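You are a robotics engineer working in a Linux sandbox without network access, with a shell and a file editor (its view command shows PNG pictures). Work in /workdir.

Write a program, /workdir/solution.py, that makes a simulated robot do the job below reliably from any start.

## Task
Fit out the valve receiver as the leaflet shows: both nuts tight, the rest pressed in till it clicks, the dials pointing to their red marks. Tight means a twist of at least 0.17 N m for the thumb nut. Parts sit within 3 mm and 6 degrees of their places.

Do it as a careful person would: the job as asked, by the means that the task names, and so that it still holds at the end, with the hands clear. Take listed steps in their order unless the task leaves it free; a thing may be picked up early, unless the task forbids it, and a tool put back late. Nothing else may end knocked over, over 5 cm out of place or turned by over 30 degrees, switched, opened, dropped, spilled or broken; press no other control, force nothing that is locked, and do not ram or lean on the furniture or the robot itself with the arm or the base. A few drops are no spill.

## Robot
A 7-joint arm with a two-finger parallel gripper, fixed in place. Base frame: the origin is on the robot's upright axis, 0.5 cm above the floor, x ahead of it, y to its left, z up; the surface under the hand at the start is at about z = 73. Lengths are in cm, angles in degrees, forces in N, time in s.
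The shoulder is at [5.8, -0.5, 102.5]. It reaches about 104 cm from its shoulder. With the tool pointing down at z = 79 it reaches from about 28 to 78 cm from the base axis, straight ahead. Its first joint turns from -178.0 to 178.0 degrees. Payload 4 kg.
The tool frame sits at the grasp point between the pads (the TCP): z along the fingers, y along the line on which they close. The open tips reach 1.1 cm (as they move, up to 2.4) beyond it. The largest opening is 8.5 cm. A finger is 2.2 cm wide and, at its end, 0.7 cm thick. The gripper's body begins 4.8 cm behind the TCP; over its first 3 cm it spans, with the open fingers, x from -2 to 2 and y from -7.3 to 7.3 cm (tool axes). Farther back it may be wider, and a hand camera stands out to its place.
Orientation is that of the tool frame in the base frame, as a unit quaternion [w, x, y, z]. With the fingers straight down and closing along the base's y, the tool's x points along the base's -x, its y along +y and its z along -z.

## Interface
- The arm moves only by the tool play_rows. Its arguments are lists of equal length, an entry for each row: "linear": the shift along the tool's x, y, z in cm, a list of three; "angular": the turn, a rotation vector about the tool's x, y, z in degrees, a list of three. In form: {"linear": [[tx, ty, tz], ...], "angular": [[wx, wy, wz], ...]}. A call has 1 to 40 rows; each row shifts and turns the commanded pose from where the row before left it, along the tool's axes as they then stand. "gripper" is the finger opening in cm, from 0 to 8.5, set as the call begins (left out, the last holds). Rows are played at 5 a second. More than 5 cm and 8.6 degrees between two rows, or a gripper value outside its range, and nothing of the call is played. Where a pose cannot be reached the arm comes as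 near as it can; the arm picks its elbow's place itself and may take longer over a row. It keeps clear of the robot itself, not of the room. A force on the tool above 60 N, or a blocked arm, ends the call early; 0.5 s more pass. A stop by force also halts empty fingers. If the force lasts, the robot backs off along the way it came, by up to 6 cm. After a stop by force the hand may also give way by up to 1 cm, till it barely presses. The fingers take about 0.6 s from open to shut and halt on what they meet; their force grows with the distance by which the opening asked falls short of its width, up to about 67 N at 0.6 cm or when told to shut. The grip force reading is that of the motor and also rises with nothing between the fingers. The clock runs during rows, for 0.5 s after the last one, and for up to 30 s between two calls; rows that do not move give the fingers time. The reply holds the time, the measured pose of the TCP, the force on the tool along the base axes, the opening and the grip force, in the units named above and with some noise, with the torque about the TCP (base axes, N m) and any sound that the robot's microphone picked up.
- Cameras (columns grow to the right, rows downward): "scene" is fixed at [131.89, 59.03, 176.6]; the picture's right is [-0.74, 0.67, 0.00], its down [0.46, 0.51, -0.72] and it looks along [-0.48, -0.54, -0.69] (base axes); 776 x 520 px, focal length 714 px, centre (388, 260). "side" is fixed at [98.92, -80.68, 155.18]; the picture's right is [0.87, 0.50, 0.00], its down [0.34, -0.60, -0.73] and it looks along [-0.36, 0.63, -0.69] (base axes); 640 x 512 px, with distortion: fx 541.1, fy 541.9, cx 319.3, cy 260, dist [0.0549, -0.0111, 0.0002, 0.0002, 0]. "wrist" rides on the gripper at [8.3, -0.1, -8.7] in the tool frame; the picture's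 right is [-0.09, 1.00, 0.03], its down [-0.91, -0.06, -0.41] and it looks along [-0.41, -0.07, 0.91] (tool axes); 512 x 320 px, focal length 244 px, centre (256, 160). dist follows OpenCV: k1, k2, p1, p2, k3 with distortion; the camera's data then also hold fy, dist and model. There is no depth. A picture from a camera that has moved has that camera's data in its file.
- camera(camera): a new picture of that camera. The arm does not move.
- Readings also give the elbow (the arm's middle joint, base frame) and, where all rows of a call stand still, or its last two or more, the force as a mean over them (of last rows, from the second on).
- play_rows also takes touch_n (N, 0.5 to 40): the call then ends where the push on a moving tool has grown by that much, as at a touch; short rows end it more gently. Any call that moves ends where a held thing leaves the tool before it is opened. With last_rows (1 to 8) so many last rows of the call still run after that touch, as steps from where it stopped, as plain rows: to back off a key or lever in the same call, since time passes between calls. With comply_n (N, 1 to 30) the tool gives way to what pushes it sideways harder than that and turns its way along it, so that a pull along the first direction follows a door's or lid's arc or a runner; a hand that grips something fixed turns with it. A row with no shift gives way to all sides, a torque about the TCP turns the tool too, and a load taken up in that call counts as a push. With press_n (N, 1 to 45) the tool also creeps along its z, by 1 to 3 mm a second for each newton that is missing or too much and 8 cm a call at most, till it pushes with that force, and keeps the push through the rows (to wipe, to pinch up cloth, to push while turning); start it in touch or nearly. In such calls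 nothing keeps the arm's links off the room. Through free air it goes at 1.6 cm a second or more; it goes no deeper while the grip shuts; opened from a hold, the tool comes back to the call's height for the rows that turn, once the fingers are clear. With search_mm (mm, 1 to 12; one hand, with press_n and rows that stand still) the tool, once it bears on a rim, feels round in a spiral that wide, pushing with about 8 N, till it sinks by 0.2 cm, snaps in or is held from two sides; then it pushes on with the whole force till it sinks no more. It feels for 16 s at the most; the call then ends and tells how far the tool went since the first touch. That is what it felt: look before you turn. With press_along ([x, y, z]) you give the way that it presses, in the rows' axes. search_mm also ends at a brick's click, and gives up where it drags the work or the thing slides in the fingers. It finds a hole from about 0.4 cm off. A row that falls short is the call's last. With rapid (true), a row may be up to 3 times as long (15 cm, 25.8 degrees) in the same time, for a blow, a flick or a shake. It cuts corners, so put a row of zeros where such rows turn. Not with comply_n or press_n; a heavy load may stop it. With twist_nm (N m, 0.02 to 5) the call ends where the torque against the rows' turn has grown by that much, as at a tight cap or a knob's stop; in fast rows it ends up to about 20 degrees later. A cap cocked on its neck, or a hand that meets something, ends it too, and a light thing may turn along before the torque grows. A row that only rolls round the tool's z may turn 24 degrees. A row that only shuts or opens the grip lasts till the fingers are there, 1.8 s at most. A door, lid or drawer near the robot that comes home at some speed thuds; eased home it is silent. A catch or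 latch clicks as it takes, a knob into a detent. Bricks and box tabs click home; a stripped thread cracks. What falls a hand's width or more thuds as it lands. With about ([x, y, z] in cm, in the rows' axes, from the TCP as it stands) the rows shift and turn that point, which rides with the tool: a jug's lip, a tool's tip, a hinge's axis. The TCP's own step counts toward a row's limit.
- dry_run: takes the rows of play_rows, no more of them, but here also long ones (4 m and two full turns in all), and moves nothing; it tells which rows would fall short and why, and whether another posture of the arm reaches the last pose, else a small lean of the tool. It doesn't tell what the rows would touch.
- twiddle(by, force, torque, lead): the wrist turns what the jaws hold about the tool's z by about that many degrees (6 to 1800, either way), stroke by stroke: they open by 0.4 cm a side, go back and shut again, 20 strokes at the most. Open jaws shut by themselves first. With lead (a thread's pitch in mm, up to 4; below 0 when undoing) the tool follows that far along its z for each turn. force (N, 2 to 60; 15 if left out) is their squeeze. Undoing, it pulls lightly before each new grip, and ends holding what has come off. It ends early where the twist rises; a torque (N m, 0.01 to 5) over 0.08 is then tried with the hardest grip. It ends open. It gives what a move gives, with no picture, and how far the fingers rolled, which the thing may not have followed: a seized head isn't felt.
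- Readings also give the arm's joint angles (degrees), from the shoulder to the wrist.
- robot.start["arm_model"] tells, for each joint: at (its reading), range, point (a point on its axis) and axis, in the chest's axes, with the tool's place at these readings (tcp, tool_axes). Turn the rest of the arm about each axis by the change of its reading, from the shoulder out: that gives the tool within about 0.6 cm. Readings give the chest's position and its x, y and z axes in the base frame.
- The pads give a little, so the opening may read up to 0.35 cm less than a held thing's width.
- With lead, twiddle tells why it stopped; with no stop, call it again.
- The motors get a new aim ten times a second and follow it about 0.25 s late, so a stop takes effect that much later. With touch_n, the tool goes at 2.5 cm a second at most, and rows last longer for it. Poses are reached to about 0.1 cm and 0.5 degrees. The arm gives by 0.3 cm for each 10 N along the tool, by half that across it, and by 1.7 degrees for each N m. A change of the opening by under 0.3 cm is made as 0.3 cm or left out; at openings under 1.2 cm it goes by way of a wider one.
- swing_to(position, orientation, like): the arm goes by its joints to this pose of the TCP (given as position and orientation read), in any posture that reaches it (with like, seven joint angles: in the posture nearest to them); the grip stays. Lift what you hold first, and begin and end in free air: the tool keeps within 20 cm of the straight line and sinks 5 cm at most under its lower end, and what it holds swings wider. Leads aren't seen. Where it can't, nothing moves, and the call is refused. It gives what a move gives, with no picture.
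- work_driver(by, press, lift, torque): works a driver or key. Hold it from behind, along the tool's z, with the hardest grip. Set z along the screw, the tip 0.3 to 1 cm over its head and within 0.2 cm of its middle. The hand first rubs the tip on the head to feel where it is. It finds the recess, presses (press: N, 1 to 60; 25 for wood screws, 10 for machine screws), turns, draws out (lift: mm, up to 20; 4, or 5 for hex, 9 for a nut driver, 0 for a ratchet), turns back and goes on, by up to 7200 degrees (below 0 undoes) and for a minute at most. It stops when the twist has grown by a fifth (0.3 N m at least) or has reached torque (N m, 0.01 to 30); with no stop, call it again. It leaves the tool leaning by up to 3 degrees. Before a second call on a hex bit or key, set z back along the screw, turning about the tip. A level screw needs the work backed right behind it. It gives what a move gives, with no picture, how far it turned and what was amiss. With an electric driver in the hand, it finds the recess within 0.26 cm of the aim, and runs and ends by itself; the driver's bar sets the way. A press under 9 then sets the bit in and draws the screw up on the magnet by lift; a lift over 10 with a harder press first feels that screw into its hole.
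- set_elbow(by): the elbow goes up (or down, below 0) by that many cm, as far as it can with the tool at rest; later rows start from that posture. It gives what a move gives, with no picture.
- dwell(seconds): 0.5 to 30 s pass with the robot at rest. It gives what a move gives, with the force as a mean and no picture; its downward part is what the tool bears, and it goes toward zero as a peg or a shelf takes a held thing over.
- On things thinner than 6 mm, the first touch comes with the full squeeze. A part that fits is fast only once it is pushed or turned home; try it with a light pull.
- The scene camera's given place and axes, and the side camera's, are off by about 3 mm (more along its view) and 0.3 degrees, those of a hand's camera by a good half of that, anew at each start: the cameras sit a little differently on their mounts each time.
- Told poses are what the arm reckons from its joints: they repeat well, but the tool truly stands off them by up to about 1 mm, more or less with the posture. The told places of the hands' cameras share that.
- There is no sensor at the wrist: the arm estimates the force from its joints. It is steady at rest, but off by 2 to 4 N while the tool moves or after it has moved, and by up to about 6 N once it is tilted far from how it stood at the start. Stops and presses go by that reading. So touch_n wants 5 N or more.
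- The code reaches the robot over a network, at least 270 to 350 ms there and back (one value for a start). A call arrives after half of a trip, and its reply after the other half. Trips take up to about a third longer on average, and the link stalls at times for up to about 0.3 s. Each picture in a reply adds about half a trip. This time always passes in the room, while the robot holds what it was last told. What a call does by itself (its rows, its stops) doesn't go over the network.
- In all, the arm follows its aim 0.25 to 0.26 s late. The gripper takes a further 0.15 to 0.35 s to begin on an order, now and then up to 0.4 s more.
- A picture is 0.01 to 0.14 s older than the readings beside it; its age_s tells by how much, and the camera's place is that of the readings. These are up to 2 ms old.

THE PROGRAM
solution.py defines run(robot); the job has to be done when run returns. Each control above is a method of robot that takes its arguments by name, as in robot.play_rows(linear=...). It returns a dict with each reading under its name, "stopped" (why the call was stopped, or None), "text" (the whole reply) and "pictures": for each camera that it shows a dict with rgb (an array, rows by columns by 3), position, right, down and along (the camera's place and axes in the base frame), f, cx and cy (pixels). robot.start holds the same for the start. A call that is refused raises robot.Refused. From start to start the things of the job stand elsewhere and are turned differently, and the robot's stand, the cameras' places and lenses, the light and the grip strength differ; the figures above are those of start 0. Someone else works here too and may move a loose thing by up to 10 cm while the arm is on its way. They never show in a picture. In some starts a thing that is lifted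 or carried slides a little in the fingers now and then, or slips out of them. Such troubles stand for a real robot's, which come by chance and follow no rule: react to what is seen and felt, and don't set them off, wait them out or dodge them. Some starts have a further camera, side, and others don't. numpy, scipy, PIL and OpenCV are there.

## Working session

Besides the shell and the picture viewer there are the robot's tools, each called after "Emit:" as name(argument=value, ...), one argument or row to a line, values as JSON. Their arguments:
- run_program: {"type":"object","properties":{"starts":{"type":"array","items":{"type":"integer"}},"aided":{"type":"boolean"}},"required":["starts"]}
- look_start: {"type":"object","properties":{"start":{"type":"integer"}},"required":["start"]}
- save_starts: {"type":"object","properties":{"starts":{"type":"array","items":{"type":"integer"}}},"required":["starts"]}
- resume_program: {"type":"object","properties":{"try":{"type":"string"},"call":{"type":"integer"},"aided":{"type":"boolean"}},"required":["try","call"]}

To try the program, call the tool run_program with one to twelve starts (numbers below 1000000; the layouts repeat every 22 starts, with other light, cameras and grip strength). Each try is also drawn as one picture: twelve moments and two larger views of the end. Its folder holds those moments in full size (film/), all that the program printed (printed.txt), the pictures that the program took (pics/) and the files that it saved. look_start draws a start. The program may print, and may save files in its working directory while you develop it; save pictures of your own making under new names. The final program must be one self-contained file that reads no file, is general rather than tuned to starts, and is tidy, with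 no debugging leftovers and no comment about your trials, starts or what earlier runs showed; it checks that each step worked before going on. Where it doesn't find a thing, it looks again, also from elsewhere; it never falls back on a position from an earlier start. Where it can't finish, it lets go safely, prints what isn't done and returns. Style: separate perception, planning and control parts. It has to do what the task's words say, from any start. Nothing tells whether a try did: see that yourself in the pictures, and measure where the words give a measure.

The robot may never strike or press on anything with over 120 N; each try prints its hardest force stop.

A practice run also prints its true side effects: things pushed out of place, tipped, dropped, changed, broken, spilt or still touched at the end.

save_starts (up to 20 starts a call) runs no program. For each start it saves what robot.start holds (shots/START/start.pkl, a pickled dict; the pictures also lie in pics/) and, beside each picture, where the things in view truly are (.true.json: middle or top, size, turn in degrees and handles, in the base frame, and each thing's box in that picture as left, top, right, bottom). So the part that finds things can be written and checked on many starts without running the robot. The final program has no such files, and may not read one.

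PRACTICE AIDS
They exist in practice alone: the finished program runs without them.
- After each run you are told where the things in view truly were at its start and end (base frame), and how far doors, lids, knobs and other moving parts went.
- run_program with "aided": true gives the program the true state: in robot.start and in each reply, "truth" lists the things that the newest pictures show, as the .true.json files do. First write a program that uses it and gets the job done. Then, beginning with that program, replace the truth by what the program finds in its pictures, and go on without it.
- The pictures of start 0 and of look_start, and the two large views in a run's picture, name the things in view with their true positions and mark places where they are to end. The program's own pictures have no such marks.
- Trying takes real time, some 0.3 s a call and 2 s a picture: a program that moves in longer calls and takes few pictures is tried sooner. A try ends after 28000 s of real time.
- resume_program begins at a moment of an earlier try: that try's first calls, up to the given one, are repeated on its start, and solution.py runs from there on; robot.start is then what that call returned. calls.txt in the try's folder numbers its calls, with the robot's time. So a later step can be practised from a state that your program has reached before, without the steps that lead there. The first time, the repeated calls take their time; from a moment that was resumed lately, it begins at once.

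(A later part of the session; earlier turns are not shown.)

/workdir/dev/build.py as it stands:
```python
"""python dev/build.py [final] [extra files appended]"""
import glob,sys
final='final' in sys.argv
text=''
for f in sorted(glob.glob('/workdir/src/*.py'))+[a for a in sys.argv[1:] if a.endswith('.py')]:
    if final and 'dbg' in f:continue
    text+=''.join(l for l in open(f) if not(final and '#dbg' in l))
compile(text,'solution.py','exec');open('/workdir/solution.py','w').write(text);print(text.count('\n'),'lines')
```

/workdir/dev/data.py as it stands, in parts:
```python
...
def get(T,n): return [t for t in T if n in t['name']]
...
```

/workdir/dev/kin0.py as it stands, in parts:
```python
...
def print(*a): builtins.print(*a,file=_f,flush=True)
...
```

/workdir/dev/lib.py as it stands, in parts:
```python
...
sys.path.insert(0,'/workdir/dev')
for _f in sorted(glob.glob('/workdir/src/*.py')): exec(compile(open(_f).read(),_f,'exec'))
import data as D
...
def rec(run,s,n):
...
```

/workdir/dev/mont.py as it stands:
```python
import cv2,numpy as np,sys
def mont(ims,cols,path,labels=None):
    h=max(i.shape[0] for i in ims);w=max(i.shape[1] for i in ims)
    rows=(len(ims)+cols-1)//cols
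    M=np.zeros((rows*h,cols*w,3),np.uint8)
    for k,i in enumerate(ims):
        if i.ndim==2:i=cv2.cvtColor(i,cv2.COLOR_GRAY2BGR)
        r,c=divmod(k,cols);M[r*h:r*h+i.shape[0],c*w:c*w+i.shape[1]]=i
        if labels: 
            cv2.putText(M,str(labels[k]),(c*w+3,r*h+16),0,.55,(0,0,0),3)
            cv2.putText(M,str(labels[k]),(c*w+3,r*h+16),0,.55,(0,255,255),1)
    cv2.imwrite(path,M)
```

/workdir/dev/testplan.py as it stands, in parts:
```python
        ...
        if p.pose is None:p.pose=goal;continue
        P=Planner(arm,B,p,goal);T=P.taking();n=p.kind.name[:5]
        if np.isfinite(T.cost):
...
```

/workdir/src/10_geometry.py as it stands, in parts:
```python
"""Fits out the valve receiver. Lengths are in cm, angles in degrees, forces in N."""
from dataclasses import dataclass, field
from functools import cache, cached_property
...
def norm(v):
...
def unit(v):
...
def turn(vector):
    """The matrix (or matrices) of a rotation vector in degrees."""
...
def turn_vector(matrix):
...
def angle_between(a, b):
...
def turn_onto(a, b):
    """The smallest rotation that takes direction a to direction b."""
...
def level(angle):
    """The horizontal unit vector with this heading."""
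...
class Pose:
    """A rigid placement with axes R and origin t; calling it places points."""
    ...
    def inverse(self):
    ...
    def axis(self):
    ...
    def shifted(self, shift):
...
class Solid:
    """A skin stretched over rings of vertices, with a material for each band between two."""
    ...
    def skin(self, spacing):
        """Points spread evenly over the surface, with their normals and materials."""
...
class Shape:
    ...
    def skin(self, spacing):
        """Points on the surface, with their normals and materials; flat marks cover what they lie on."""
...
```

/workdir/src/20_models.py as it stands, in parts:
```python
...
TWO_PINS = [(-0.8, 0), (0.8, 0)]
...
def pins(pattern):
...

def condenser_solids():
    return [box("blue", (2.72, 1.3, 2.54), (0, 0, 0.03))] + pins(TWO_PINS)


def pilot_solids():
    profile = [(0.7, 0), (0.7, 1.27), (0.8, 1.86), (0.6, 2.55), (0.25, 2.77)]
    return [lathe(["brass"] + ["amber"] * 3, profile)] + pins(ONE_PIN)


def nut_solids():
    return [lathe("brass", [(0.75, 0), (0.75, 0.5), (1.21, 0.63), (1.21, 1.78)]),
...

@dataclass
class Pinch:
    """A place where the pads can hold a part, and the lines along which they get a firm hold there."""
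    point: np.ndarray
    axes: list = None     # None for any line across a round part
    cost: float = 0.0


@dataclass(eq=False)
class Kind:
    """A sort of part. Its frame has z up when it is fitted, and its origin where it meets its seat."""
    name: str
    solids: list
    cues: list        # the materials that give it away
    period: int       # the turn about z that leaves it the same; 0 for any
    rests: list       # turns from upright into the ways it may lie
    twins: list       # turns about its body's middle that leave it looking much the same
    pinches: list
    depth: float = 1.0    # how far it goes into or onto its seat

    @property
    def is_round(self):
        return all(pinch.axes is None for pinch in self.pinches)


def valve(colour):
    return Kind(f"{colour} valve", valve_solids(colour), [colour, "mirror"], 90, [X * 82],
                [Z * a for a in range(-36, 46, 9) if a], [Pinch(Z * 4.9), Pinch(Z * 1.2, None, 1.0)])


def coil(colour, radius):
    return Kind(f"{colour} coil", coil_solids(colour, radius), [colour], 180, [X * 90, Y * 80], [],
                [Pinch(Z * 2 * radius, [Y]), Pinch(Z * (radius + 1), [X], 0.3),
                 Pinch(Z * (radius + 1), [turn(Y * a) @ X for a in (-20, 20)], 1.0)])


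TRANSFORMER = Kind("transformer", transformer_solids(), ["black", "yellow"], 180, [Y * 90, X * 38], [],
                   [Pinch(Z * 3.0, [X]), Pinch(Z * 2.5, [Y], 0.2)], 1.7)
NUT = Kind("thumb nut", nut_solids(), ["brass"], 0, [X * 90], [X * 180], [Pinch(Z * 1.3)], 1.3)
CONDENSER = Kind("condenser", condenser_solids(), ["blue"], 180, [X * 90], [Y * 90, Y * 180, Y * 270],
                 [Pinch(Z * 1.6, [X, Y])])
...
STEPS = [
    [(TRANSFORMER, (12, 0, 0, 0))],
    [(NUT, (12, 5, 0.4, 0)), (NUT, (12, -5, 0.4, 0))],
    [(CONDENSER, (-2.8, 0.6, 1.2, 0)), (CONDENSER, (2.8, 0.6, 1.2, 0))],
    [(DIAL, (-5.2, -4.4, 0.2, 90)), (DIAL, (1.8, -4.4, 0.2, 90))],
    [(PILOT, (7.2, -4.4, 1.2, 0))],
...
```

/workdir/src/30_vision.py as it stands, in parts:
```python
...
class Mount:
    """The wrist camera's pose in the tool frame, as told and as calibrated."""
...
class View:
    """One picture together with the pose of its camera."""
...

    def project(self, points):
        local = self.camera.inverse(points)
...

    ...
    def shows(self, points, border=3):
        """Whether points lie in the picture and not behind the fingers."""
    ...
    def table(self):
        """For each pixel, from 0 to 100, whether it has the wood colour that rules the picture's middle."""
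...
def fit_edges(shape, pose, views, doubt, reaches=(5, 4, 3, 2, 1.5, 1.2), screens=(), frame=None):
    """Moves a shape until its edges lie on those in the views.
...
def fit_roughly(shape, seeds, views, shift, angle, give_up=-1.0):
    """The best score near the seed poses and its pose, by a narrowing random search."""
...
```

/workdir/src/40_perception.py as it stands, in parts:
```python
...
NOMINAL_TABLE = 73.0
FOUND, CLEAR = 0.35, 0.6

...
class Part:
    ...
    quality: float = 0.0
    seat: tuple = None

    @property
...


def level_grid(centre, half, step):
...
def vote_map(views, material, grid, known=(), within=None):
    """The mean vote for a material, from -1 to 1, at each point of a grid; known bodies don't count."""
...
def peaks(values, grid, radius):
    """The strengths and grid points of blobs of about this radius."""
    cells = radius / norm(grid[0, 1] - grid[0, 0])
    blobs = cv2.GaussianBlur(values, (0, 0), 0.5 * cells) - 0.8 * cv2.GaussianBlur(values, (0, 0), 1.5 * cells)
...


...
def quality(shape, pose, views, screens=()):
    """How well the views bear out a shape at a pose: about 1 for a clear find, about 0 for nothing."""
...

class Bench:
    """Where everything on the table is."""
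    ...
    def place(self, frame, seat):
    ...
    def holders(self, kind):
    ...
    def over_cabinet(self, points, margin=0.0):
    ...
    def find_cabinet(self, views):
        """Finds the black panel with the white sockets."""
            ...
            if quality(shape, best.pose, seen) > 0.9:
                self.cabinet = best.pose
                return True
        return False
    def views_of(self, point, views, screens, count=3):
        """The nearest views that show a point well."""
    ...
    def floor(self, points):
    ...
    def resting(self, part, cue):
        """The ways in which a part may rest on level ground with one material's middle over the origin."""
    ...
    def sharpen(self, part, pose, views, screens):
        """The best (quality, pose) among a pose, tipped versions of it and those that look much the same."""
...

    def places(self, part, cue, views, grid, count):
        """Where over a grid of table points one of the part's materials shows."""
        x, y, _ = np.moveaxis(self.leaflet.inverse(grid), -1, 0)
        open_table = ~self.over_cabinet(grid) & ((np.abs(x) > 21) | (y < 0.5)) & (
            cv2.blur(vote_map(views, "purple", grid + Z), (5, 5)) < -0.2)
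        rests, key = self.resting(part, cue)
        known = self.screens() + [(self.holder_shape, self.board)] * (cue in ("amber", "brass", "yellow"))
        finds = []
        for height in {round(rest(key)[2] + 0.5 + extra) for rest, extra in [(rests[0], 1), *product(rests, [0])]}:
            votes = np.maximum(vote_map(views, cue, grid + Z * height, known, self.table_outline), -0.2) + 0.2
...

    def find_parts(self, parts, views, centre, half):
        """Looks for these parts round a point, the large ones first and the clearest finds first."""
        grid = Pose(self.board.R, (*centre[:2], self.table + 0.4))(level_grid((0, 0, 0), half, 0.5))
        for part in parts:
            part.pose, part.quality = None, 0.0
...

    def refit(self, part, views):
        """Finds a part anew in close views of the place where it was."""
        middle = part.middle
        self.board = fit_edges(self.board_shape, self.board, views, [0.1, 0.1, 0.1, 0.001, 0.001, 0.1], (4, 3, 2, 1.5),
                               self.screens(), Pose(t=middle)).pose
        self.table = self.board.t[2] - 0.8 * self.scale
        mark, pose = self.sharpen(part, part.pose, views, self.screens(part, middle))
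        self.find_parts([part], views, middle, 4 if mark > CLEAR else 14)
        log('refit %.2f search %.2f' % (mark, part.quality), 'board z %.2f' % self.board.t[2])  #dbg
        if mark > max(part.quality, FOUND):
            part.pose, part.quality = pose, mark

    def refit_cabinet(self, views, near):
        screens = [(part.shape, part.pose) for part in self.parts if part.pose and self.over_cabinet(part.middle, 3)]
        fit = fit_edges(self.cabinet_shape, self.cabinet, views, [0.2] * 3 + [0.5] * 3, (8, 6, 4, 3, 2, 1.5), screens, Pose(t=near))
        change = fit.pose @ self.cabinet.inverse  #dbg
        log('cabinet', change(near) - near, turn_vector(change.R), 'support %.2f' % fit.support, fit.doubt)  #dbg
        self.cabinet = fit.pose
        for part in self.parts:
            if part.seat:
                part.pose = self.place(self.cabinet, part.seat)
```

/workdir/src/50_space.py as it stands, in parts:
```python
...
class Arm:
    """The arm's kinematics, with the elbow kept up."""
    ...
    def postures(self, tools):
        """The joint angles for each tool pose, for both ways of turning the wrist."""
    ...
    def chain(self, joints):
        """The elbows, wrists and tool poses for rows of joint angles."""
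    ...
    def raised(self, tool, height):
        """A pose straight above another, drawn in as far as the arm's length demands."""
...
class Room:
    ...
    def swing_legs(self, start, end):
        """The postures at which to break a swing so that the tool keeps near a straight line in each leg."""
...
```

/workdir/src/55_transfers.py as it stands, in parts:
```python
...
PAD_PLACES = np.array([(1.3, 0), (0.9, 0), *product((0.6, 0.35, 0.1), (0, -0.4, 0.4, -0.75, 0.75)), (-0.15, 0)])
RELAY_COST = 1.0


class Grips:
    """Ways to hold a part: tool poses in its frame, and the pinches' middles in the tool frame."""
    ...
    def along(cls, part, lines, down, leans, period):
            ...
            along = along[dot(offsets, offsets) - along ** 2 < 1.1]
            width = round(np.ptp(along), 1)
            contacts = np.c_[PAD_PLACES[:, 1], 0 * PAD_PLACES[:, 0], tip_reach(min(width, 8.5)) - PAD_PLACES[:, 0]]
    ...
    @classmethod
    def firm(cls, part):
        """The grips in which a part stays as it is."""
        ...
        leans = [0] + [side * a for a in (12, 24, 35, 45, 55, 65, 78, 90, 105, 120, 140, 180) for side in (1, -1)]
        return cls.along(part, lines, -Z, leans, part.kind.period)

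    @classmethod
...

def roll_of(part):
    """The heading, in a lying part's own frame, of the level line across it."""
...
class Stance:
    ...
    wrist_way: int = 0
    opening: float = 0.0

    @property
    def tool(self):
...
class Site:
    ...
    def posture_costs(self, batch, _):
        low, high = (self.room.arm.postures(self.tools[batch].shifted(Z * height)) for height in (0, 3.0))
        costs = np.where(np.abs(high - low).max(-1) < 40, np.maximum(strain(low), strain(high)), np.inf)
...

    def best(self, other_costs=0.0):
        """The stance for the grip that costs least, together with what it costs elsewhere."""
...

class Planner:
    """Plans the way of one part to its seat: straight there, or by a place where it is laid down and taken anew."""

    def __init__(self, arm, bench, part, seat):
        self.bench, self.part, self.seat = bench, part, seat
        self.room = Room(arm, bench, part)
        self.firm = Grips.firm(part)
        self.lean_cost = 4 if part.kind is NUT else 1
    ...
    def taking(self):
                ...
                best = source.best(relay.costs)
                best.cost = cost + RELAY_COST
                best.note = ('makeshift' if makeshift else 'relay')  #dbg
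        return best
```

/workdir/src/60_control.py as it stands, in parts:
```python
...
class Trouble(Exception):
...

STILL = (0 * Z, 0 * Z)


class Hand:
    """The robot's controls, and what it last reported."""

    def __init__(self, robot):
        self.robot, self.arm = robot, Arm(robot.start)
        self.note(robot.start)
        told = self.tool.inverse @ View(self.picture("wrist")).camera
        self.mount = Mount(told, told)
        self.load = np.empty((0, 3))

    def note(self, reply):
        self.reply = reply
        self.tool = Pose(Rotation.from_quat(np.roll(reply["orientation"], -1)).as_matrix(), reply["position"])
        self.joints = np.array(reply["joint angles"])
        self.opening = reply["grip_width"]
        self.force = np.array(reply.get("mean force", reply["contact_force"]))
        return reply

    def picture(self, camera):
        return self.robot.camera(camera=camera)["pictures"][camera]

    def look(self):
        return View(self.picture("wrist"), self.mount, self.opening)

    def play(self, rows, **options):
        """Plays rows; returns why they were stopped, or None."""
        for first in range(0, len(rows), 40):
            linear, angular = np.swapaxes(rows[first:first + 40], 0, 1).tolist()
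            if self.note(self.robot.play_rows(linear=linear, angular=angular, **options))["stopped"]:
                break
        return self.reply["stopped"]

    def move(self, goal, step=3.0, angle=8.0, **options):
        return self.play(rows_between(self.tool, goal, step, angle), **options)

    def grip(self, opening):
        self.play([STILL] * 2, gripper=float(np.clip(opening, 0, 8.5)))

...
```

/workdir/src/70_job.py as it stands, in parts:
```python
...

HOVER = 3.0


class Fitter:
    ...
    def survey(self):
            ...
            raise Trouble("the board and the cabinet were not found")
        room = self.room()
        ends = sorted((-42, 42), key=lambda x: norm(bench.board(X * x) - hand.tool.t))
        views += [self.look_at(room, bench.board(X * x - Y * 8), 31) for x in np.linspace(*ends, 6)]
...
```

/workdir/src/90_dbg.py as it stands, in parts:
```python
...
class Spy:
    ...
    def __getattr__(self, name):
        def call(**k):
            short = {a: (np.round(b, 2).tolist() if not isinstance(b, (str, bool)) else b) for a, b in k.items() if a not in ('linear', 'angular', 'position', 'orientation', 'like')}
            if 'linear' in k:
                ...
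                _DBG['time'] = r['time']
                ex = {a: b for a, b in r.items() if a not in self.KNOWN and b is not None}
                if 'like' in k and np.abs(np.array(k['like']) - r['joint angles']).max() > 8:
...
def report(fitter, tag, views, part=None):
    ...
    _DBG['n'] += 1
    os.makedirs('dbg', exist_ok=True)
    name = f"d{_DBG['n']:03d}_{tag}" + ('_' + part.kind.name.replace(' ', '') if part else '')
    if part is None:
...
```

View /workdir/tmp/a.png

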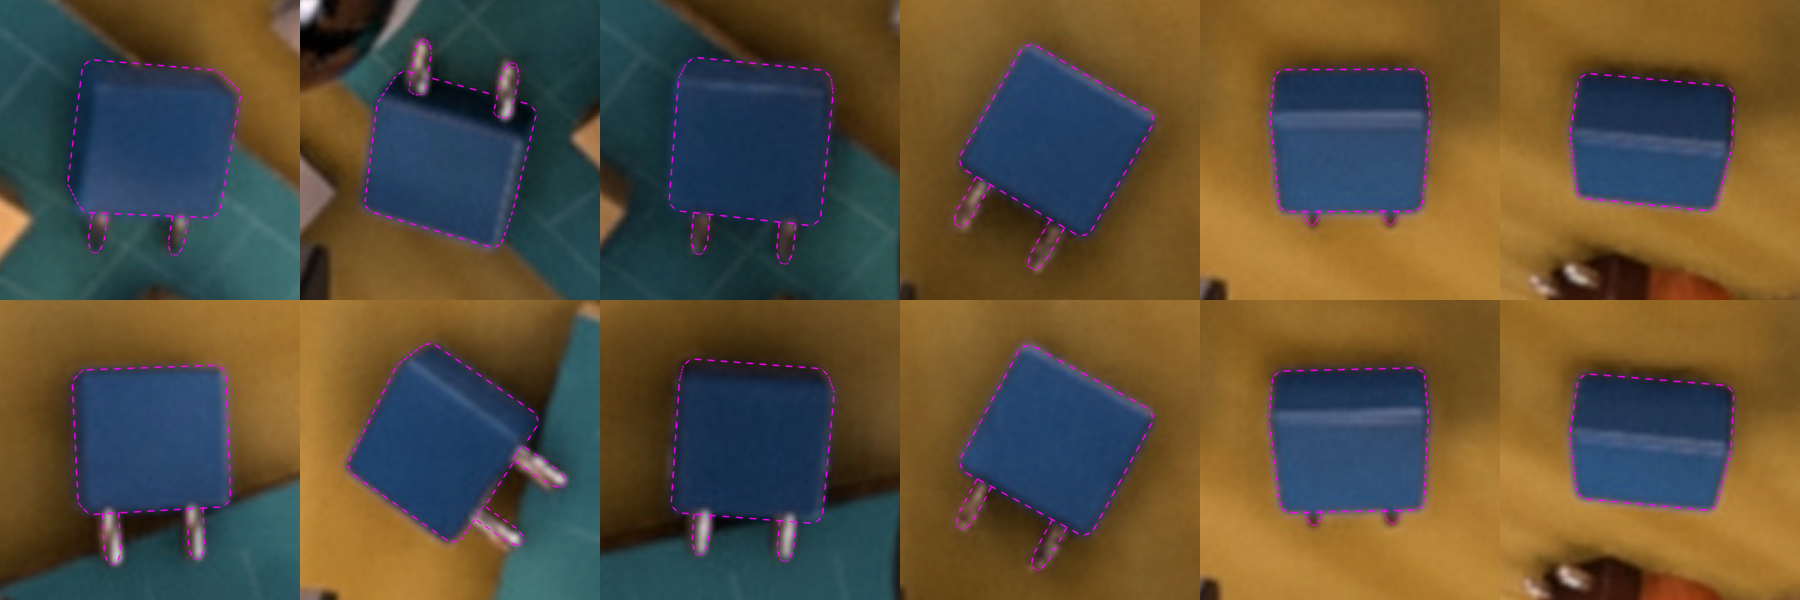

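```bash
cd /workdir && python - <<'E'
def sub(p,a,b,n=1):
    p='/workdir/src/'+p;s=open(p).read();assert a in s,(p,a);open(p,'w').write(s.replace(a,b,n))
open('/workdir/dev/ed.py','w').write('''def sub(p,a,b,n=1):
    import glob
    p=glob.glob('/workdir/src/'+str(p)+'*')[0];s=open(p).read();assert a in s,(p,a);open(p,'w').write(s.replace(a,b,n))
def between(p,a,b,new):
    """replace from the start of a up to (not including) b; b None = end of file"""
    import glob
    p=glob.glob('/workdir/src/'+str(p)+'*')[0];s=open(p).read();i=s.index(a);j=len(s) if b is None else s.index(b,i+1);open(p,'w').write(s[:i]+new+s[j:])
''')
import sys;sys.path.insert(0,'dev')
from ed import *
between(20,'def condenser_solids','def pilot_solids','''def condenser_solids():
    def ring(x, y, bevel, z):
        half = np.array([[x, y - bevel, z], [x - bevel, y, z], [bevel - x, y, z], [-x, y - bevel, z]])
        return np.vstack([half, half * [-1, -1, 1]])

    rings = [ring(1.24, 0.55, 0.01, 0), ring(1.38, 0.69, 0.14, 0.14), ring(1.38, 0.69, 0.14, 2.45), ring(1.24, 0.55, 0.01, 2.59)]
    return [Solid(rings, "blue")] + pins(TWO_PINS)


''')
sub(10,'from dataclasses import dataclass, field','from copy import copy\nfrom dataclasses import dataclass')
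sub(30,'''    def project(self, points):''','''    def from_tool(self):
        """The same picture with the tool frame as its world."""
        view = copy(self)
        view.camera, view.tool = self.tool.inverse @ self.camera, Pose()
        return view

    def project(self, points):''')
between(55,'@dataclass\nclass Hold','@dataclass\nclass Stance','')
sub(40,'''class Bench:''','''@dataclass
class Hold:
    """How a part sits in the hand: its pose and the pinch's middle in the tool frame."""
    pose: Pose
    contact: np.ndarray
    width: float
    expected: Pose = None


def squeezed(part, hold):
    """The pose in the hand into which the closing pads bring a part."""
    closing = hold.pose.R[1]
    pinch = min(part.kind.pinches, key=lambda pinch: norm(hold.pose(pinch.point * part.shape.scale) - hold.contact))
    alike = [other for other in part.kind.pinches if (other.point == pinch.point).all()]
    axes = [side * axis for other in alike for axis in other.axes or [unit(closing * [1, 1, 0])] for side in (1, -1)]
    nearest = max(axes, key=lambda axis: axis @ closing)
    if angle_between(nearest, closing) > 25:
        return hold.pose
    pose = hold.pose.turned(turn_onto(hold.pose.R @ nearest, Y), hold.contact)
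    return pose.shifted(-Y * pose(pinch.point * part.shape.scale)[1])


def refit_hold(part, hold, view):
    """Measures how a part sits in the hand, also if it has slid; returns the quality of the fit."""
    def fitted(start, slide, tip):
        along = unit(start.axis * [1, 0, 1] + Z * 1e-6)
        frame = Pose(np.c_[np.cross(Y, along), Y, along], hold.contact)
        doubt = [slide, 0.05, slide, 1.5, tip, 8 if part.kind.is_round else 1.5, 0.015]
        pose = fit_edges(part.shape, start, views, doubt, frame=frame).pose
        grown = fit_edges(part.shape, pose, views, [0.2] * 3 + [0.01] * 3, (2, 1.5)).pose
        return quality(part.shape, grown, views), pose

    views = [view.from_tool()]
    mark, hold.pose = fitted(hold.expected, 0.06, 3)
    starts = [fit_roughly(part.shape, [hold.pose], views, [0.5, 0.05, 0.5], [spread, 20, spread])[1] for spread in (2, 15)]
    if part.kind.period == 90:
        starts += [hold.pose @ Pose(turn(Z * roll)) for roll in (-30, -15, 15, 30, 45)]
    other_mark, other = max((fitted(start, 0.3, 8) for start in starts), key=lambda pair: pair[0])
    change = hold.pose @ hold.expected.inverse; far = other @ hold.expected.inverse  #dbg
    log('hold q %.2f' % mark, change(hold.contact) - hold.contact, turn_vector(change.R), 'other %.2f' % other_mark, far(hold.contact) - hold.contact, turn_vector(far.R), 'SLID' * bool(other_mark > mark + 0.12))  #dbg
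    if other_mark > mark + 0.12:
        mark, hold.pose, hold.expected = other_mark, other, other
    part.pose = view.tool @ hold.pose
    return mark


class Bench:''')
sub(40,'''    seat: tuple = None
''','''    seat: tuple = None          # set once it is on the cabinet
    fast: bool = False          # whether it has clicked in or is tight
    last_seen: np.ndarray = None
''')
sub(40,"cells = radius / norm(grid[0, 1] - grid[0, 0])","cells = radius / norm((grid[0, 1] - grid[0, 0])[:2])")
between(40,'    def places(self','        finds = []\n        for height','''    def places(self, part, cue, views, grid, count):
        """Where over a grid of points, on the table or on the cabinet, one of the part's materials shows."""
        x, y, _ = np.moveaxis(self.leaflet.inverse(grid), -1, 0)
        on_cabinet = grid[0, 0, 2] > self.table + 3
        open_table = (self.over_cabinet(grid) == on_cabinet) & ((np.abs(x) > 21) | (y < 0.5)) & (
            cv2.blur(vote_map(views, "purple", grid + Z), (5, 5)) < -0.2)
        rests, key = self.resting(part, cue)
        known = self.screens()[int(on_cabinet):] + [(self.holder_shape, self.board)] * (cue in ("amber", "brass", "yellow"))
''')
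sub(40,'''centre, half):
        """Looks for these parts round a point, the large ones first and the clearest finds first."""
        grid = Pose(self.board.R, (*centre[:2], self.table + 0.4))(level_grid((0, 0, 0), half, 0.5))
''','''centre, half, on_cabinet=False):
        """Looks for these parts round a point, the large ones first and the clearest finds first."""
        height = self.cabinet.t[2] - 0.4 if on_cabinet else self.table + 0.4
        grid = Pose(self.board.R, (*centre[:2], height))(level_grid((0, 0, 0), half, 0.5))
''')
between(40,'    def refit(self',None,'''    def refit(self, part, views):
        """Finds a part anew in close views of the place where it was, and its neighbours with it."""
        part.last_seen = middle = part.middle
        self.board = fit_edges(self.board_shape, self.board, views, [0.1, 0.1, 0.1, 0.001, 0.001, 0.1], (4, 3, 2, 1.5),
                               self.screens(), Pose(t=middle)).pose
        self.table = self.board.t[2] - 0.8 * self.scale
        for other in self.parts:
            if other is not part and other.pose and not other.seat and norm(other.middle - middle) < other.shape.radius + 6:
                screens = self.screens(other, other.middle)
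                if len(self.views_of(other.middle, views, screens)) > 1:
                    other.last_seen = other.middle
                    other.quality, pose = self.sharpen(other, other.pose, views, screens)
                    log('neighbour', other.kind.name, '%.2f' % other.quality)  #dbg
                    other.pose = pose if other.quality > GONE else None
        mark, pose = self.sharpen(part, part.pose, views, self.screens(part, middle))
        self.find_parts([part], views, middle, 4 if mark > CLEAR else 14, self.over_cabinet(middle))
        log('refit %.2f search %.2f' % (mark, part.quality), 'board z %.2f' % self.board.t[2])  #dbg
        if mark > max(part.quality, FOUND):
            part.pose, part.quality = pose, mark
        for holder in self.holders(part.kind) if part.pose and part.kind.period == 90 else []:
            if norm(part.pose.t - holder.t) < 0.5 and part.pose.axis[2] > 0.98:
                part.pose = Pose(turn_onto(Z, part.pose.axis) @ holder.R, part.pose.t)

    def refit_cabinet(self, view, near, loose=False):
        """Measures the cabinet anew in a close view, with the most care near a point; False if it is not there."""
        def fitted(pose, reaches):
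            return fit_edges(self.cabinet_shape, pose, [view], [0.2, 0.2, 0.1, 0.2, 0.2, 0.5], reaches, screens, Pose(t=near))

        screens = [(part.shape, part.pose) for part in self.parts if part.pose and self.over_cabinet(part.middle, 3)]
        fit = fitted(self.cabinet, (6, 5, 4, 3, 2, 1.5))
        if loose or fit.support < 0.3:
            starts = [self.cabinet.shifted(level(angle) * 0.5) for angle in range(0, 360, 60)]
            starts += [self.cabinet.turned(turn(Z * angle), near) for angle in (-12, -8, -4, 4, 8, 12)]
            fit = max([fit] + [fitted(start, (10, 8, 6, 4, 3, 2, 1.5)) for start in starts], key=lambda fit: fit.support)
        change = fit.pose @ self.cabinet.inverse  #dbg
        log('cabinet', change(near) - near, turn_vector(change.R), 'support %.2f' % fit.support)  #dbg
        if fit.support > 0.2:
            self.move_cabinet(fit.pose)
        return fit.support > 0.2

    def move_cabinet(self, pose):
        self.cabinet = pose
        for part in self.parts:
            if part.seat:
                part.pose = self.place(pose, part.seat)
''')
sub(40,"FOUND, CLEAR = 0.35, 0.6","GONE, FOUND, CLEAR = 0.15, 0.35, 0.6")
sub(40,"                self.cabinet = best.pose\n","                self.move_cabinet(best.pose)\n")
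# planner
sub(55,"    opening: float = 0.0\n","    opening: float = 0.0\n    direct: bool = True\n")
sub(55,'''                best.cost = cost + RELAY_COST
                best.note = ('makeshift' if makeshift else 'relay')  #dbg
        return best
''','''                best.cost, best.direct = cost + RELAY_COST, False
                best.note = ('makeshift' if makeshift else 'relay')  #dbg
        return best

    def seating(self, hold):
        """The stance for putting the part into its seat as it is held."""
        return self.site(self.seat, Grips.present(self.part, hold), self.lean_cost).best()

    def laying_down(self, hold):
        """The stance for laying the part down as it is held, if need be with no regard for how it lies then."""
        relay, _ = self.by_relay(Grips.present(self.part, hold), np.zeros(1), np.inf)
        return relay.best() if relay else Stance(np.inf)

    def stroke(self):
        """The stance at which the longest easy stroke for turning a seated nut begins, and its angle."""
        site, twins = self.goal, len(self.firm.twins)
        costs = site.all_costs.reshape(twins, -1)
        joints = self.room.arm.postures(site.tools)[site.ways, np.arange(len(site.ways))].reshape(twins, -1, 7)
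        smooth = np.abs(joints - np.roll(joints, 1, 0)).max(-1) < 35
        best, worst = (np.inf, 0, 0), costs
        for steps in range(1, twins - 1):
            worst = np.where(np.roll(smooth, steps - 1, 0), np.maximum(worst, np.roll(costs, steps, 0)), np.inf)
            total = worst / 3 + self.firm.costs + 5 * np.abs(self.firm.contacts[:, 0]) + 14 / steps
            best = min(best, (total.min(), total.argmin(), steps))
        cost, index, steps = best
        return site.stance(index, cost), 15 * steps
''')
between(55,'    def best(self','\n\nclass Planner','''    def stance(self, index, cost):
        grips = self.grips
        twin, grip = divmod(index, len(grips.costs))
        hold = Hold(grips.tools[grip].inverse, grips.contacts[grip], grips.widths[grip])
        return Stance(cost, self.pose @ grips.twins[twin], hold, self.ways[index], self.openings[index])

    def best(self, other_costs=0.0):
        """The stance for the grip that costs least, together with what it costs elsewhere."""
        costs = self.grips.costs + self.costs + other_costs
        grip = costs.argmin()
        return self.stance(self.all_costs[grip::len(costs)].argmin() * len(costs) + grip, costs[grip])
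''')
sub(55,'''        return cls.along(part, lines, -Z, leans, part.kind.period)
''','''        grips = cls.along(part, lines, -Z, leans, part.kind.period)
        if part.kind.period == 90:
            pins_hidden = np.clip((55 - angle_between(grips.tools(camera[None])[:, 0], Z)) / 20, 0, 1)
            grips.costs += 1.2 * pins_hidden
        return grips
''')
sub(55,"def firm(cls, part):","def firm(cls, part, camera):")
sub(55,"def __init__(self, arm, bench, part, seat):","def __init__(self, arm, camera, bench, part, seat):")
sub(55,"Grips.firm(part)","Grips.firm(part, camera)")
sub(55,"width = round(np.ptp(along), 1)","width = round(np.ptp(along) + 0.05, 1)")
between(60,'STILL = ',None,'''STILL = (0 * Z, 0 * Z)


class Hand:
    """The robot's controls, and what it last reported."""

    def __init__(self, robot):
        self.robot, self.arm = robot, Arm(robot.start)
        self.part = self.hold = None
        self.clicks = 0
        self.note(robot.start)
        told = self.tool.inverse @ View(self.picture("wrist")).camera
        self.mount = Mount(told, told)

    def note(self, reply):
        """Takes in a reply; returns why the call was stopped, or an empty text."""
        self.tool = Pose(Rotation.from_quat(np.roll(reply["orientation"], -1)).as_matrix(), reply["position"])
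        self.joints = np.array(reply["joint angles"])
        self.opening = reply["grip_width"]
        self.force = np.array(reply.get("mean force", reply["contact_force"]))
        self.torque = np.array(reply["torque"])
        self.listen(reply)
        if self.hold:
            part = self.part
            part.pose = self.tool @ self.hold.pose
            if self.opening < 0.5:
                part.last_seen, part.pose = (part.last_seen + part.middle) / 2, None
                self.part = self.hold = None
                raise Trouble("it slipped out of the fingers")
            part.last_seen = part.middle
        return reply.get("stopped") or ""

    def listen(self, reply):
        self.clicks += any(sound in str(reply.get("heard")) for sound in ("snap", "click"))

    def picture(self, camera):
        reply = self.robot.camera(camera=camera)
        self.listen(reply)
        return reply["pictures"][camera]

    def look(self):
        return View(self.picture("wrist"), self.mount, self.opening)

    def play(self, rows, **options):
        """Plays rows; returns why they were stopped, or an empty text."""
        options = {name: np.asarray(value).tolist() for name, value in options.items()}
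        for first in range(0, len(rows), 40):
            linear, angular = np.swapaxes(rows[first:first + 40], 0, 1).tolist()
            if stopped := self.note(self.robot.play_rows(linear=linear, angular=angular, **options)):
                return stopped
        return ""

    def move(self, goal, step=3.0, angle=8.0, **options):
        """Moves straight to a pose. A stop for a thing that has left the fingers is no reason to stay."""
        for _ in range(3):
            stopped = self.play(rows_between(self.tool, goal, step, angle), **options)
            if "left the tool" not in stopped:
                break
        return stopped

    def grip(self, opening):
        self.play([STILL] * 2, gripper=np.clip(opening, 0, 8.5))

    def release(self, opening):
        """Opens the fingers and draws them off the part."""
        self.part = self.hold = None
        self.grip(opening)
        self.move(self.tool.shifted(way_out(self.tool) * HOVER), 1.0)

    def orbit(self, centre, angle, step, sink=0.0, **options):
        """Turns about the z axis of a pose in the tool frame, and sinks along it."""
        count = int(np.ceil(abs(angle) / step))
        rows = [(-centre.axis * sink / count, centre.axis * angle / count)] * count
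        return self.play([STILL] * ("gripper" in options) + rows, about=centre.t, **options)

    def swing(self, joints):
        """Goes to a posture by the joints; where the robot finds no such way, by rows along the same path."""
        path = self.arm.chain(np.linspace(self.joints, joints, 12))[2]
        try:
            stopped = self.note(self.robot.swing_to(
                position=path[-1].t.tolist(), like=joints.tolist(),
                orientation=np.roll(Rotation.from_matrix(path[-1].R).as_quat(), 1).tolist()))
        except self.robot.Refused:
            log('SWING REFUSED', self.joints.round(), joints.round(), path[-1].t)  #dbg
            stopped = self.play([row for k in range(11) for row in rows_between(path[k], path[k + 1], 4, 8)])
        if stopped:
            raise Trouble(f"the arm was stopped on its way: {stopped}")

    def travel(self, room, goal, wrist_way):
        """Goes up as far as needed, swings over the goal and comes down to it."""
        load = self.hold.pose(self.part.shape.skin(0.8)[0]) if self.hold else np.empty((0, 3))
        route = room.route(self.tool, self.joints, goal, wrist_way, self.opening, load)
        if route is None:
            raise Trouble("no clear way for the arm")
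        above, end = route
        if norm(above.t - self.tool.t) > 0.5:
            self.move(above)
        for joints in room.swing_legs(self.joints, end):
            self.swing(joints)
        if norm(goal.t - self.tool.t) > 0.5 and (stopped := self.move(goal, 2.0)):
            raise Trouble(f"the hand was stopped on its way down: {stopped}")
''')
sub(55,'''def roll_of(part):''','''def way_out(tool):
    """The way up that slides the pads along themselves."""
    return unit(Z - tool.R[:, 1] * tool.R[2, 1])


def roll_of(part):''')
sub(55,"RELAY_COST = 1.0\n","RELAY_COST = 1.0\nHOVER = 3.0\n")
sub(55,"for height in (0, 3.0))","for height in (0, HOVER))")
sub(70,"HOVER = 3.0\n","PITCH = 0.08\n")
between(70,'        room = self.room()\n        ends',None,'''        views = self.sweep(-8, 31)
        bench.find_parts(bench.parts, views, bench.board.t, (58, 34))
        bench.headroom = 0
        report(self, 'survey', views)  #dbg

    def sweep(self, across, distance):
        """A row of views along the board."""
        room, board = self.room(), self.bench.board
        ends = sorted((-42, 42), key=lambda x: norm(board(X * x) - self.hand.tool.t))
        return [self.look_at(room, board(X * x + Y * across), distance) for x in np.linspace(*ends, 6)]

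    def look_round(self, point, distance):
        """Two views of a point from different sides."""
        room, views = self.room(), []
        for _ in range(2):
            views.append(self.look_at(room, point, distance, views))
        return views

    def search(self, part):
        """Looks for a lost part round the place where it was last seen, then all over the table."""
        def found(views, centre, half):
            for on_cabinet in (False, True):
                bench.find_parts([part for part in bench.parts if not part.pose], views, centre, half, on_cabinet)
            report(self, 'search', views[:2], part)  #dbg
            return part.pose

        bench = self.bench
        if part.last_seen is not None:
            below = np.append(part.last_seen[:2], bench.floor(part.last_seen))
            if found(self.look_round(below, 28), below, 28):
                return
        if not found(self.sweep(4, 24) + self.sweep(-16, 24), bench.board.t, (64, 40)):
            raise Trouble("it is nowhere to be seen")

    def inspect(self, part):
        """Measures a loose part from close by."""
        for _ in range(2):
            if not part.pose:
                self.search(part)
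            views = self.look_round(part.middle, 13 + part.shape.radius)
            self.bench.refit(part, views)
            report(self, 'inspect', views, part)  #dbg
            if part.pose:
                return
        raise Trouble("it is not where it seemed to be")

    def take(self, part, stance):
        hand, bench, hold = self.hand, self.bench, stance.hold
        hand.grip(stance.opening)
        hand.travel(self.room(), stance.tool.shifted(way_out(stance.tool) * HOVER), stance.wrist_way)
        view, screens = hand.look(), bench.screens(part, part.middle)
        pose = fit_edges(part.shape, stance.part, [view], [0.1, 0.1, 0.02, 0.3, 0.3, 0.5, 0.015], screens=screens,
                         frame=Pose(t=part.middle)).pose
        log('hover shift', pose(part.shape.middle) - part.middle)  #dbg
        part.pose = pose
        report(self, 'hover', [view], part)  #dbg
        if quality(part.shape, pose, [view], screens) < GONE:
            raise Trouble("it has moved")
        tool = pose @ hold.pose.inverse
        if hand.move(tool, 0.4, touch_n=7) and norm(hand.tool.t - tool.t) > 0.4:
            hand.release(stance.opening)
            raise Trouble("the fingers met something")
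        log('grasp error', tool.inverse(hand.tool.t))  #dbg
        hold = Hold(hand.tool.inverse @ pose, hold.contact, hold.width)
        hand.grip(0)
        log('width', hand.opening, 'for', hold.width)  #dbg
        if hand.opening < 0.5:
            hand.release(stance.opening)
            raise Trouble("the fingers closed on nothing")
        hold.width, hold.expected = hand.opening + 0.1, squeezed(part, hold)
        hand.part, hand.hold = part, hold
        hand.move(hand.tool.shifted(Z * HOVER), 0.8)
        view = hand.look()
        refit_hold(part, hold, view)
        report(self, 'lifted', [view], part)  #dbg

    def lay_down(self, stance):
        hand, part = self.hand, self.hand.part
        hand.travel(self.room(part), stance.tool.shifted(Z * HOVER), stance.wrist_way)
        hand.move(stance.tool.shifted(Z * 0.05), 0.4, touch_n=7)
        hand.release(stance.opening)

    def line_up(self, part, stance):
        """Brings the held part just over its seat; returns the seat's pose."""
        hand, bench, hold = self.hand, self.bench, self.hand.hold
        on_cabinet = bench.cabinet.inverse @ stance.part
        hand.travel(self.room(part), stance.tool.shifted(Z * HOVER), stance.wrist_way)
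        for height in (0.8, 0.25):
            view = hand.look()
            refit_hold(part, hold, view)
            if not bench.refit_cabinet(view, stance.part.t):
                raise Trouble("the cabinet is not where it was")
            report(self, 'seat', [view], part)  #dbg
            seat = bench.cabinet @ on_cabinet
            hand.move(seat.shifted(seat.axis * (part.kind.depth * bench.scale + height)) @ hold.pose.inverse, 0.5, 4)
        return seat

    def insert(self, part, seat):
        """Lowers the held part into its seat, feeling for the holes if it lands beside them."""
        def height():
            return seat.inverse(part.pose.t)[2]

        def where():  #dbg
            now = seat.inverse @ part.pose  #dbg
            return f'{now.t} {turn_vector(now.R)}'  #dbg
        self.where = where  #dbg
        hand, depth = self.hand, part.kind.depth * self.bench.scale
        log('before', where())  #dbg
        above, entered, home = (seat.shifted(seat.axis * h) @ hand.hold.pose.inverse for h in (depth + 0.2, depth - 0.3, -0.3))
        hand.play(rows_between(hand.tool, above, 0.3, 2) + rows_between(above, entered, 0.07, 1)
                  + rows_between(entered, home, 0.12, 1), touch_n=6)
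        log('touched', where())  #dbg
        if height() > depth - 0.45:
            report(self, 'stuck', [hand.look()], part)  #dbg
            hand.play([STILL] * 10, press_n=10, search_mm=3, press_along=-seat.axis @ hand.tool.R)
            log('searched', where())  #dbg
        report(self, 'in', [hand.look()], part)  #dbg
        return height() < depth - 0.45

    def press(self, seat, clicks):
        """Pushes ever harder along a seat's axis until there is a click, and eases off again."""
        hand = self.hand
        outward, pushed = unit((hand.tool.t - hand.arm.shoulder) * [1, 1, 0]), 6
        for force in (14, 22, 32, 45, 45):
            if hand.clicks > clicks:
                break
            sideways = (hand.force - seat.axis * (hand.force @ seat.axis)) * (pushed > 6) - 0.4 * (force - pushed) * outward
            hand.play([(0.02 * sideways / 3 @ hand.tool.R, 0 * Z)] * 3 + [STILL] * 3, press_n=force,
                      press_along=-seat.axis @ hand.tool.R)
            pushed = force
            log('pressed', force, self.where(), hand.force)  #dbg
        log('CLICK' if hand.clicks > clicks else 'NO CLICK', pushed)  #dbg
        hand.play([(0.008 * (pushed - 6) * outward / 3 @ hand.tool.R, 0 * Z)] * 3 + [STILL] * 2, press_n=3,
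                  press_along=-seat.axis @ hand.tool.R)
        log('eased', self.where(), hand.force)  #dbg
        return hand.clicks > clicks

    def seat_part(self, part, stance, seat):
        hand, clicks = self.hand, self.hand.clicks
        pose = self.line_up(part, stance)
        if not self.insert(part, pose) and hand.clicks == clicks:
            hand.move(hand.tool.shifted(pose.axis * HOVER), 1.0)
            raise Trouble("it did not go in")
        if part.kind is not NUT:
            part.fast = self.press(pose, clicks)
        hand.release(stance.opening)
        part.seat = seat
        view = hand.look()
        self.bench.refit_cabinet(view, pose.t, loose=True)
        report(self, 'done', [view], part)  #dbg

    def planner(self, part, seat):
        return Planner(self.hand.arm, self.hand.mount.true.t, self.bench, part, self.bench.place(self.bench.cabinet, seat))

    def tighten(self, part):
        nut_experiment(self, part)  #dbg

    def advance(self, part, seat, attempt):
        """Takes a part one stage further on the way to its seat."""
        hand = self.hand
        if not hand.hold:
            self.inspect(part)
            self.taken = self.planner(part, seat).taking()
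            if not np.isfinite(self.taken.cost):
                raise Trouble("no way to take it")
            log('plan', getattr(self.taken, 'note', 'direct'), '%.1f' % self.taken.cost, 'lean', angle_between(self.taken.tool.axis, -Z).round(), self.taken.hold.contact, self.taken.opening)  #dbg
            self.take(part, self.taken)
            self.tries = 2 * self.taken.direct
        planner = self.planner(part, seat)
        if self.tries:
            self.tries -= 1
            for hold in (hand.hold, self.taken.hold):
                stance = planner.seating(hold)
                log('seating %.1f' % stance.cost, 'lean', angle_between(stance.tool.axis, -Z).round())  #dbg
                if np.isfinite(stance.cost):
                    return self.seat_part(part, stance, seat)
        self.put_away(planner)

    def put_away(self, planner):
        stances = (planner.laying_down(hold) for hold in (self.hand.hold, self.taken.hold))
        self.lay_down(next((stance for stance in stances if np.isfinite(stance.cost)), self.taken))

    def work(self):
        self.survey()
        for part, (_, seat) in zip(self.bench.parts, sum(STEPS, [])):
            if skipped(self, part, seat): continue  #dbg
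            for attempt in range(5):
                try:
                    mark(self, part, attempt)  #dbg
                    self.advance(part, seat, attempt)
                    if part.seat and part.kind is NUT:
                        self.tighten(part)
                except (Trouble, self.hand.robot.Refused) as trouble:
                    log('TROUBLE', trouble)  #dbg
                    if 'no way' in str(trouble) or 'nowhere' in str(trouble): break  #dbg
                if part.seat:
                    break
            if self.hand.hold:
                try:
                    self.put_away(self.planner(part, seat))
                except Trouble:
                    self.hand.release(8.5)
        self.hand.move(self.hand.arm.raised(self.hand.tool, 15))


def run(robot):
    robot = Spy(robot)  #dbg
    Fitter(robot).work()
''')
sub(90,"ex = {a: b for a, b in r.items() if a not in self.KNOWN and b is not None}","ex = {a: (b.split(';')[0] if isinstance(b, str) else b) for a, b in r.items() if a not in self.KNOWN and b is not None and not a.startswith('stopped in')}")
sub(90,"'position', 'orientation', 'like')}","'position', 'orientation', 'like', 'press_along', 'about')}")
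sub(90,"    os.makedirs('dbg', exist_ok=True)\n","")
E
cat > src/91_dbg_exp.py <<'E'


def skipped(fitter, part, seat):
    if part.kind is not NUT:
        return False
    B = fitter.bench
    d = {y: norm((B.place(B.cabinet, (12, y, 0, 0)).t - fitter.hand.arm.shoulder)[:2]) for y in (5, -5)}
    return d[seat[1]] < d[-seat[1]]


def nut_state(fitter, part):
    fitter.hand.look()
    T = _DBG['truth'] or []
    ns = sorted([t for t in T if 'nut' in t['name']], key=lambda t: norm(t['centre'] - part.middle))[:1]
    return ' '.join(f"{t['name'][-7:]} {t['centre']} yaw {t['yaw']}" for t in ns + [t for t in T if 'cabinet' in t['name']])


def nut_experiment(self, part):
    hand = self.hand
    stance, span = self.planner(part, part.seat).stroke()
    centre, width = stance.hold.pose, stance.hold.width
    lean = angle_between(centre.axis, -Z)
    log('stroke', stance.cost, span, 'lean', lean, stance.hold.contact)
    if not np.isfinite(stance.cost):
        return
    hand.grip(width + 0.9)
    hand.travel(self.room(), stance.tool.shifted(Z * HOVER), stance.wrist_way)
    view = hand.look()
    before = self.bench.cabinet
    self.bench.refit_cabinet(view, stance.part.t)
    tool = self.bench.cabinet @ before.inverse @ stance.tool
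    hand.move(tool.shifted(Z * 0.45), 0.5)
    total = 0
    stops = 0
    while total < 2900:
        start = hand.tool
        stopped = hand.orbit(centre, -span, 8.5, sink=PITCH * span / 360 * (total < 2000), gripper=width - 0.3, twist_nm=0.22)
        turned = (-turn_vector(hand.tool.R @ start.R.T)[2] + 5) % 360 - 5
        total += turned
        log('NUT', round(turned), round(total), stopped[:60], 'T', hand.torque, 'F', hand.force, nut_state(self, part))
        if stopped:
            stops += 1
            if total > 1300 and stops > 1 or stops > 14:
                break
        hand.orbit(centre, max(turned, 1) if stopped else span, 20, gripper=width + 0.9, rapid=True)
    hand.orbit(centre, max(turned, 1) if stopped else 1, 20, gripper=width + 0.9, rapid=True)
    log('NUT open', 'T', hand.torque, nut_state(self, part))
    hand.grip(0)
    log('NUT shut', 'T', hand.torque, nut_state(self, part))
    for k in range(10):
        hand.orbit(centre, -2.5, 1.25, **(dict(press_n=20, press_along=-centre.axis) if k >= 4 else {}))
        log('NUT step', k, 'T', hand.torque, 'F', hand.force, nut_state(self, part))
    hand.play([STILL] * 4, press_n=2, press_along=-centre.axis)
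    hand.release(width + 0.9)
    view = hand.look()
    if not self.bench.refit_cabinet(view, stance.part.t, loose=True):
        self.bench.find_cabinet(self.look_round(self.bench.cabinet.t, 32))
E
sed -i 's/Planner(arm,B,p,goal)/Planner(arm,np.array([8.3,0,-8.7]),B,p,goal)/' dev/testplan.py
cat > /tmp/t.py <<'E'
import sys;sys.path.insert(0,'/workdir/dev')
from lib import *
import lib
arm=Arm({'chest position':[0,0,102.48]})
for s in (2,3,5,22,13,15,31,6):
    B=bench(s);B.parts[0].pose=B.place(B.cabinet,STEPS[0][0][1])
    for y in(5,-5):
        st,sp=Planner(arm,np.array([8.3,0,-8.7]),B,B.parts[1],B.place(B.cabinet,(12,y,.4,0))).stroke();print(s,round(st.cost,1),sp,angle_between(st.hold.pose.axis,-Z).round(),st.hold.contact,end=' | ')
    print()
lib._DBG['file']=sys.stdout
for n in (4,11,34,75,82):
    B,p,V,r=rec(8,6,n);h=Hold(V[0].tool.inverse@p.pose,Z*1.5,2);h.expected=squeezed(p,h);t=time.time();refit_hold(p,h,V[0]);print(time.time()-t)
t=time.time();B.refit_cabinet(V[0],p.pose.t,True);print(time.time()-t)
B,p,V,r=rec(8,6,29);B.refit(p,V)
E
python /tmp/t.py && python dev/build.py
```

```text
2 4.4 90 24.0 [0.   0.   2.31] | 2 4.1 105 24.0 [0.   0.   2.31] | 
3 1.5 330 0.0 [0.   0.   1.81] | 3 2.9 120 12.0 [0.   0.   1.81] | 
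5 1.5 315 0.0 [0.   0.   1.82] | 5 3.5 120 24.0 [0.   0.   2.07] | 
22 4.9 75 24.0 [0.   0.   2.31] | 22 5.6 60 24.0 [0.   0.   2.31] | 
13 3.5 120 24.0 [0.   0.   2.06] | 13 3.2 105 12.0 [0.   0.   1.81] | 
15 2.8 120 12.0 [0.   0.   1.52] | 15 2.6 135 12.0 [0.   0.   1.52] | 
31 4.5 90 24.0 [0.   0.   2.31] | 31 4.5 90 24.0 [0.   0.   2.31] | 
6 1.5 330 0.0 [0.   0.   1.82] | 6 1.5 330 0.0 [0.   0.   1.82] | 
hold q 0.46 [-0.  0.  0.] [ 0.01 -0.13  0.  ] other 0.46 [-0.01  0.    0.01] [-0.13 -0.09 -0.04] 
0.11992025375366211
hold q 0.46 [-0.   -0.    0.01] [-0.4  -0.1   2.04] other 0.55 [-1.32 -0.02  1.43] [ -6.1  -36.55   3.33] 
0.09905409812927246
hold q 0.39 [ 0.01 -0.    0.02] [ 0.42 -0.88 -0.08] other 0.36 [-0.13 -0.    0.22] [-0.33 -1.29 -0.43] 
0.10298466682434082
hold q 0.84 [ 0. -0.  0.] [-0.42 -0.05 -0.37] other 0.84 [ 0.03 -0.   -0.05] [-0.8  -0.24 -0.73] 
0.14096331596374512
hold q 0.64 [0.   0.02 0.  ] [-0.46  0.02  0.1 ] other 0.68 [ 0.04  0.15 -0.  ] [ -0.35  -0.1  -30.24] 
0.2620198726654053
cabinet [ 0. -0. -0.] [ 0.01 -0.    0.  ] support 0.49
1.0191278457641602
neighbour silver valve 0.70
refit 0.63 search 0.63 board z 74.93
2148 lines
```

```bash
cd /workdir && python - <<'E'
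import sys;sys.path.insert(0,'dev')
from ed import *
sub(40,"        return quality(part.shape, grown, views), pose\n","""        slid = norm(pose(hold.expected.inverse(hold.contact)) - hold.contact)
        return quality(part.shape, grown, views) - 0.05 * slid - 0.002 * angle_between(pose.axis, hold.expected.axis), pose
""")
sub(40,"mark + 0.12","mark + 0.1",2)
E
python dev/build.py
```

```text
2149 lines
```

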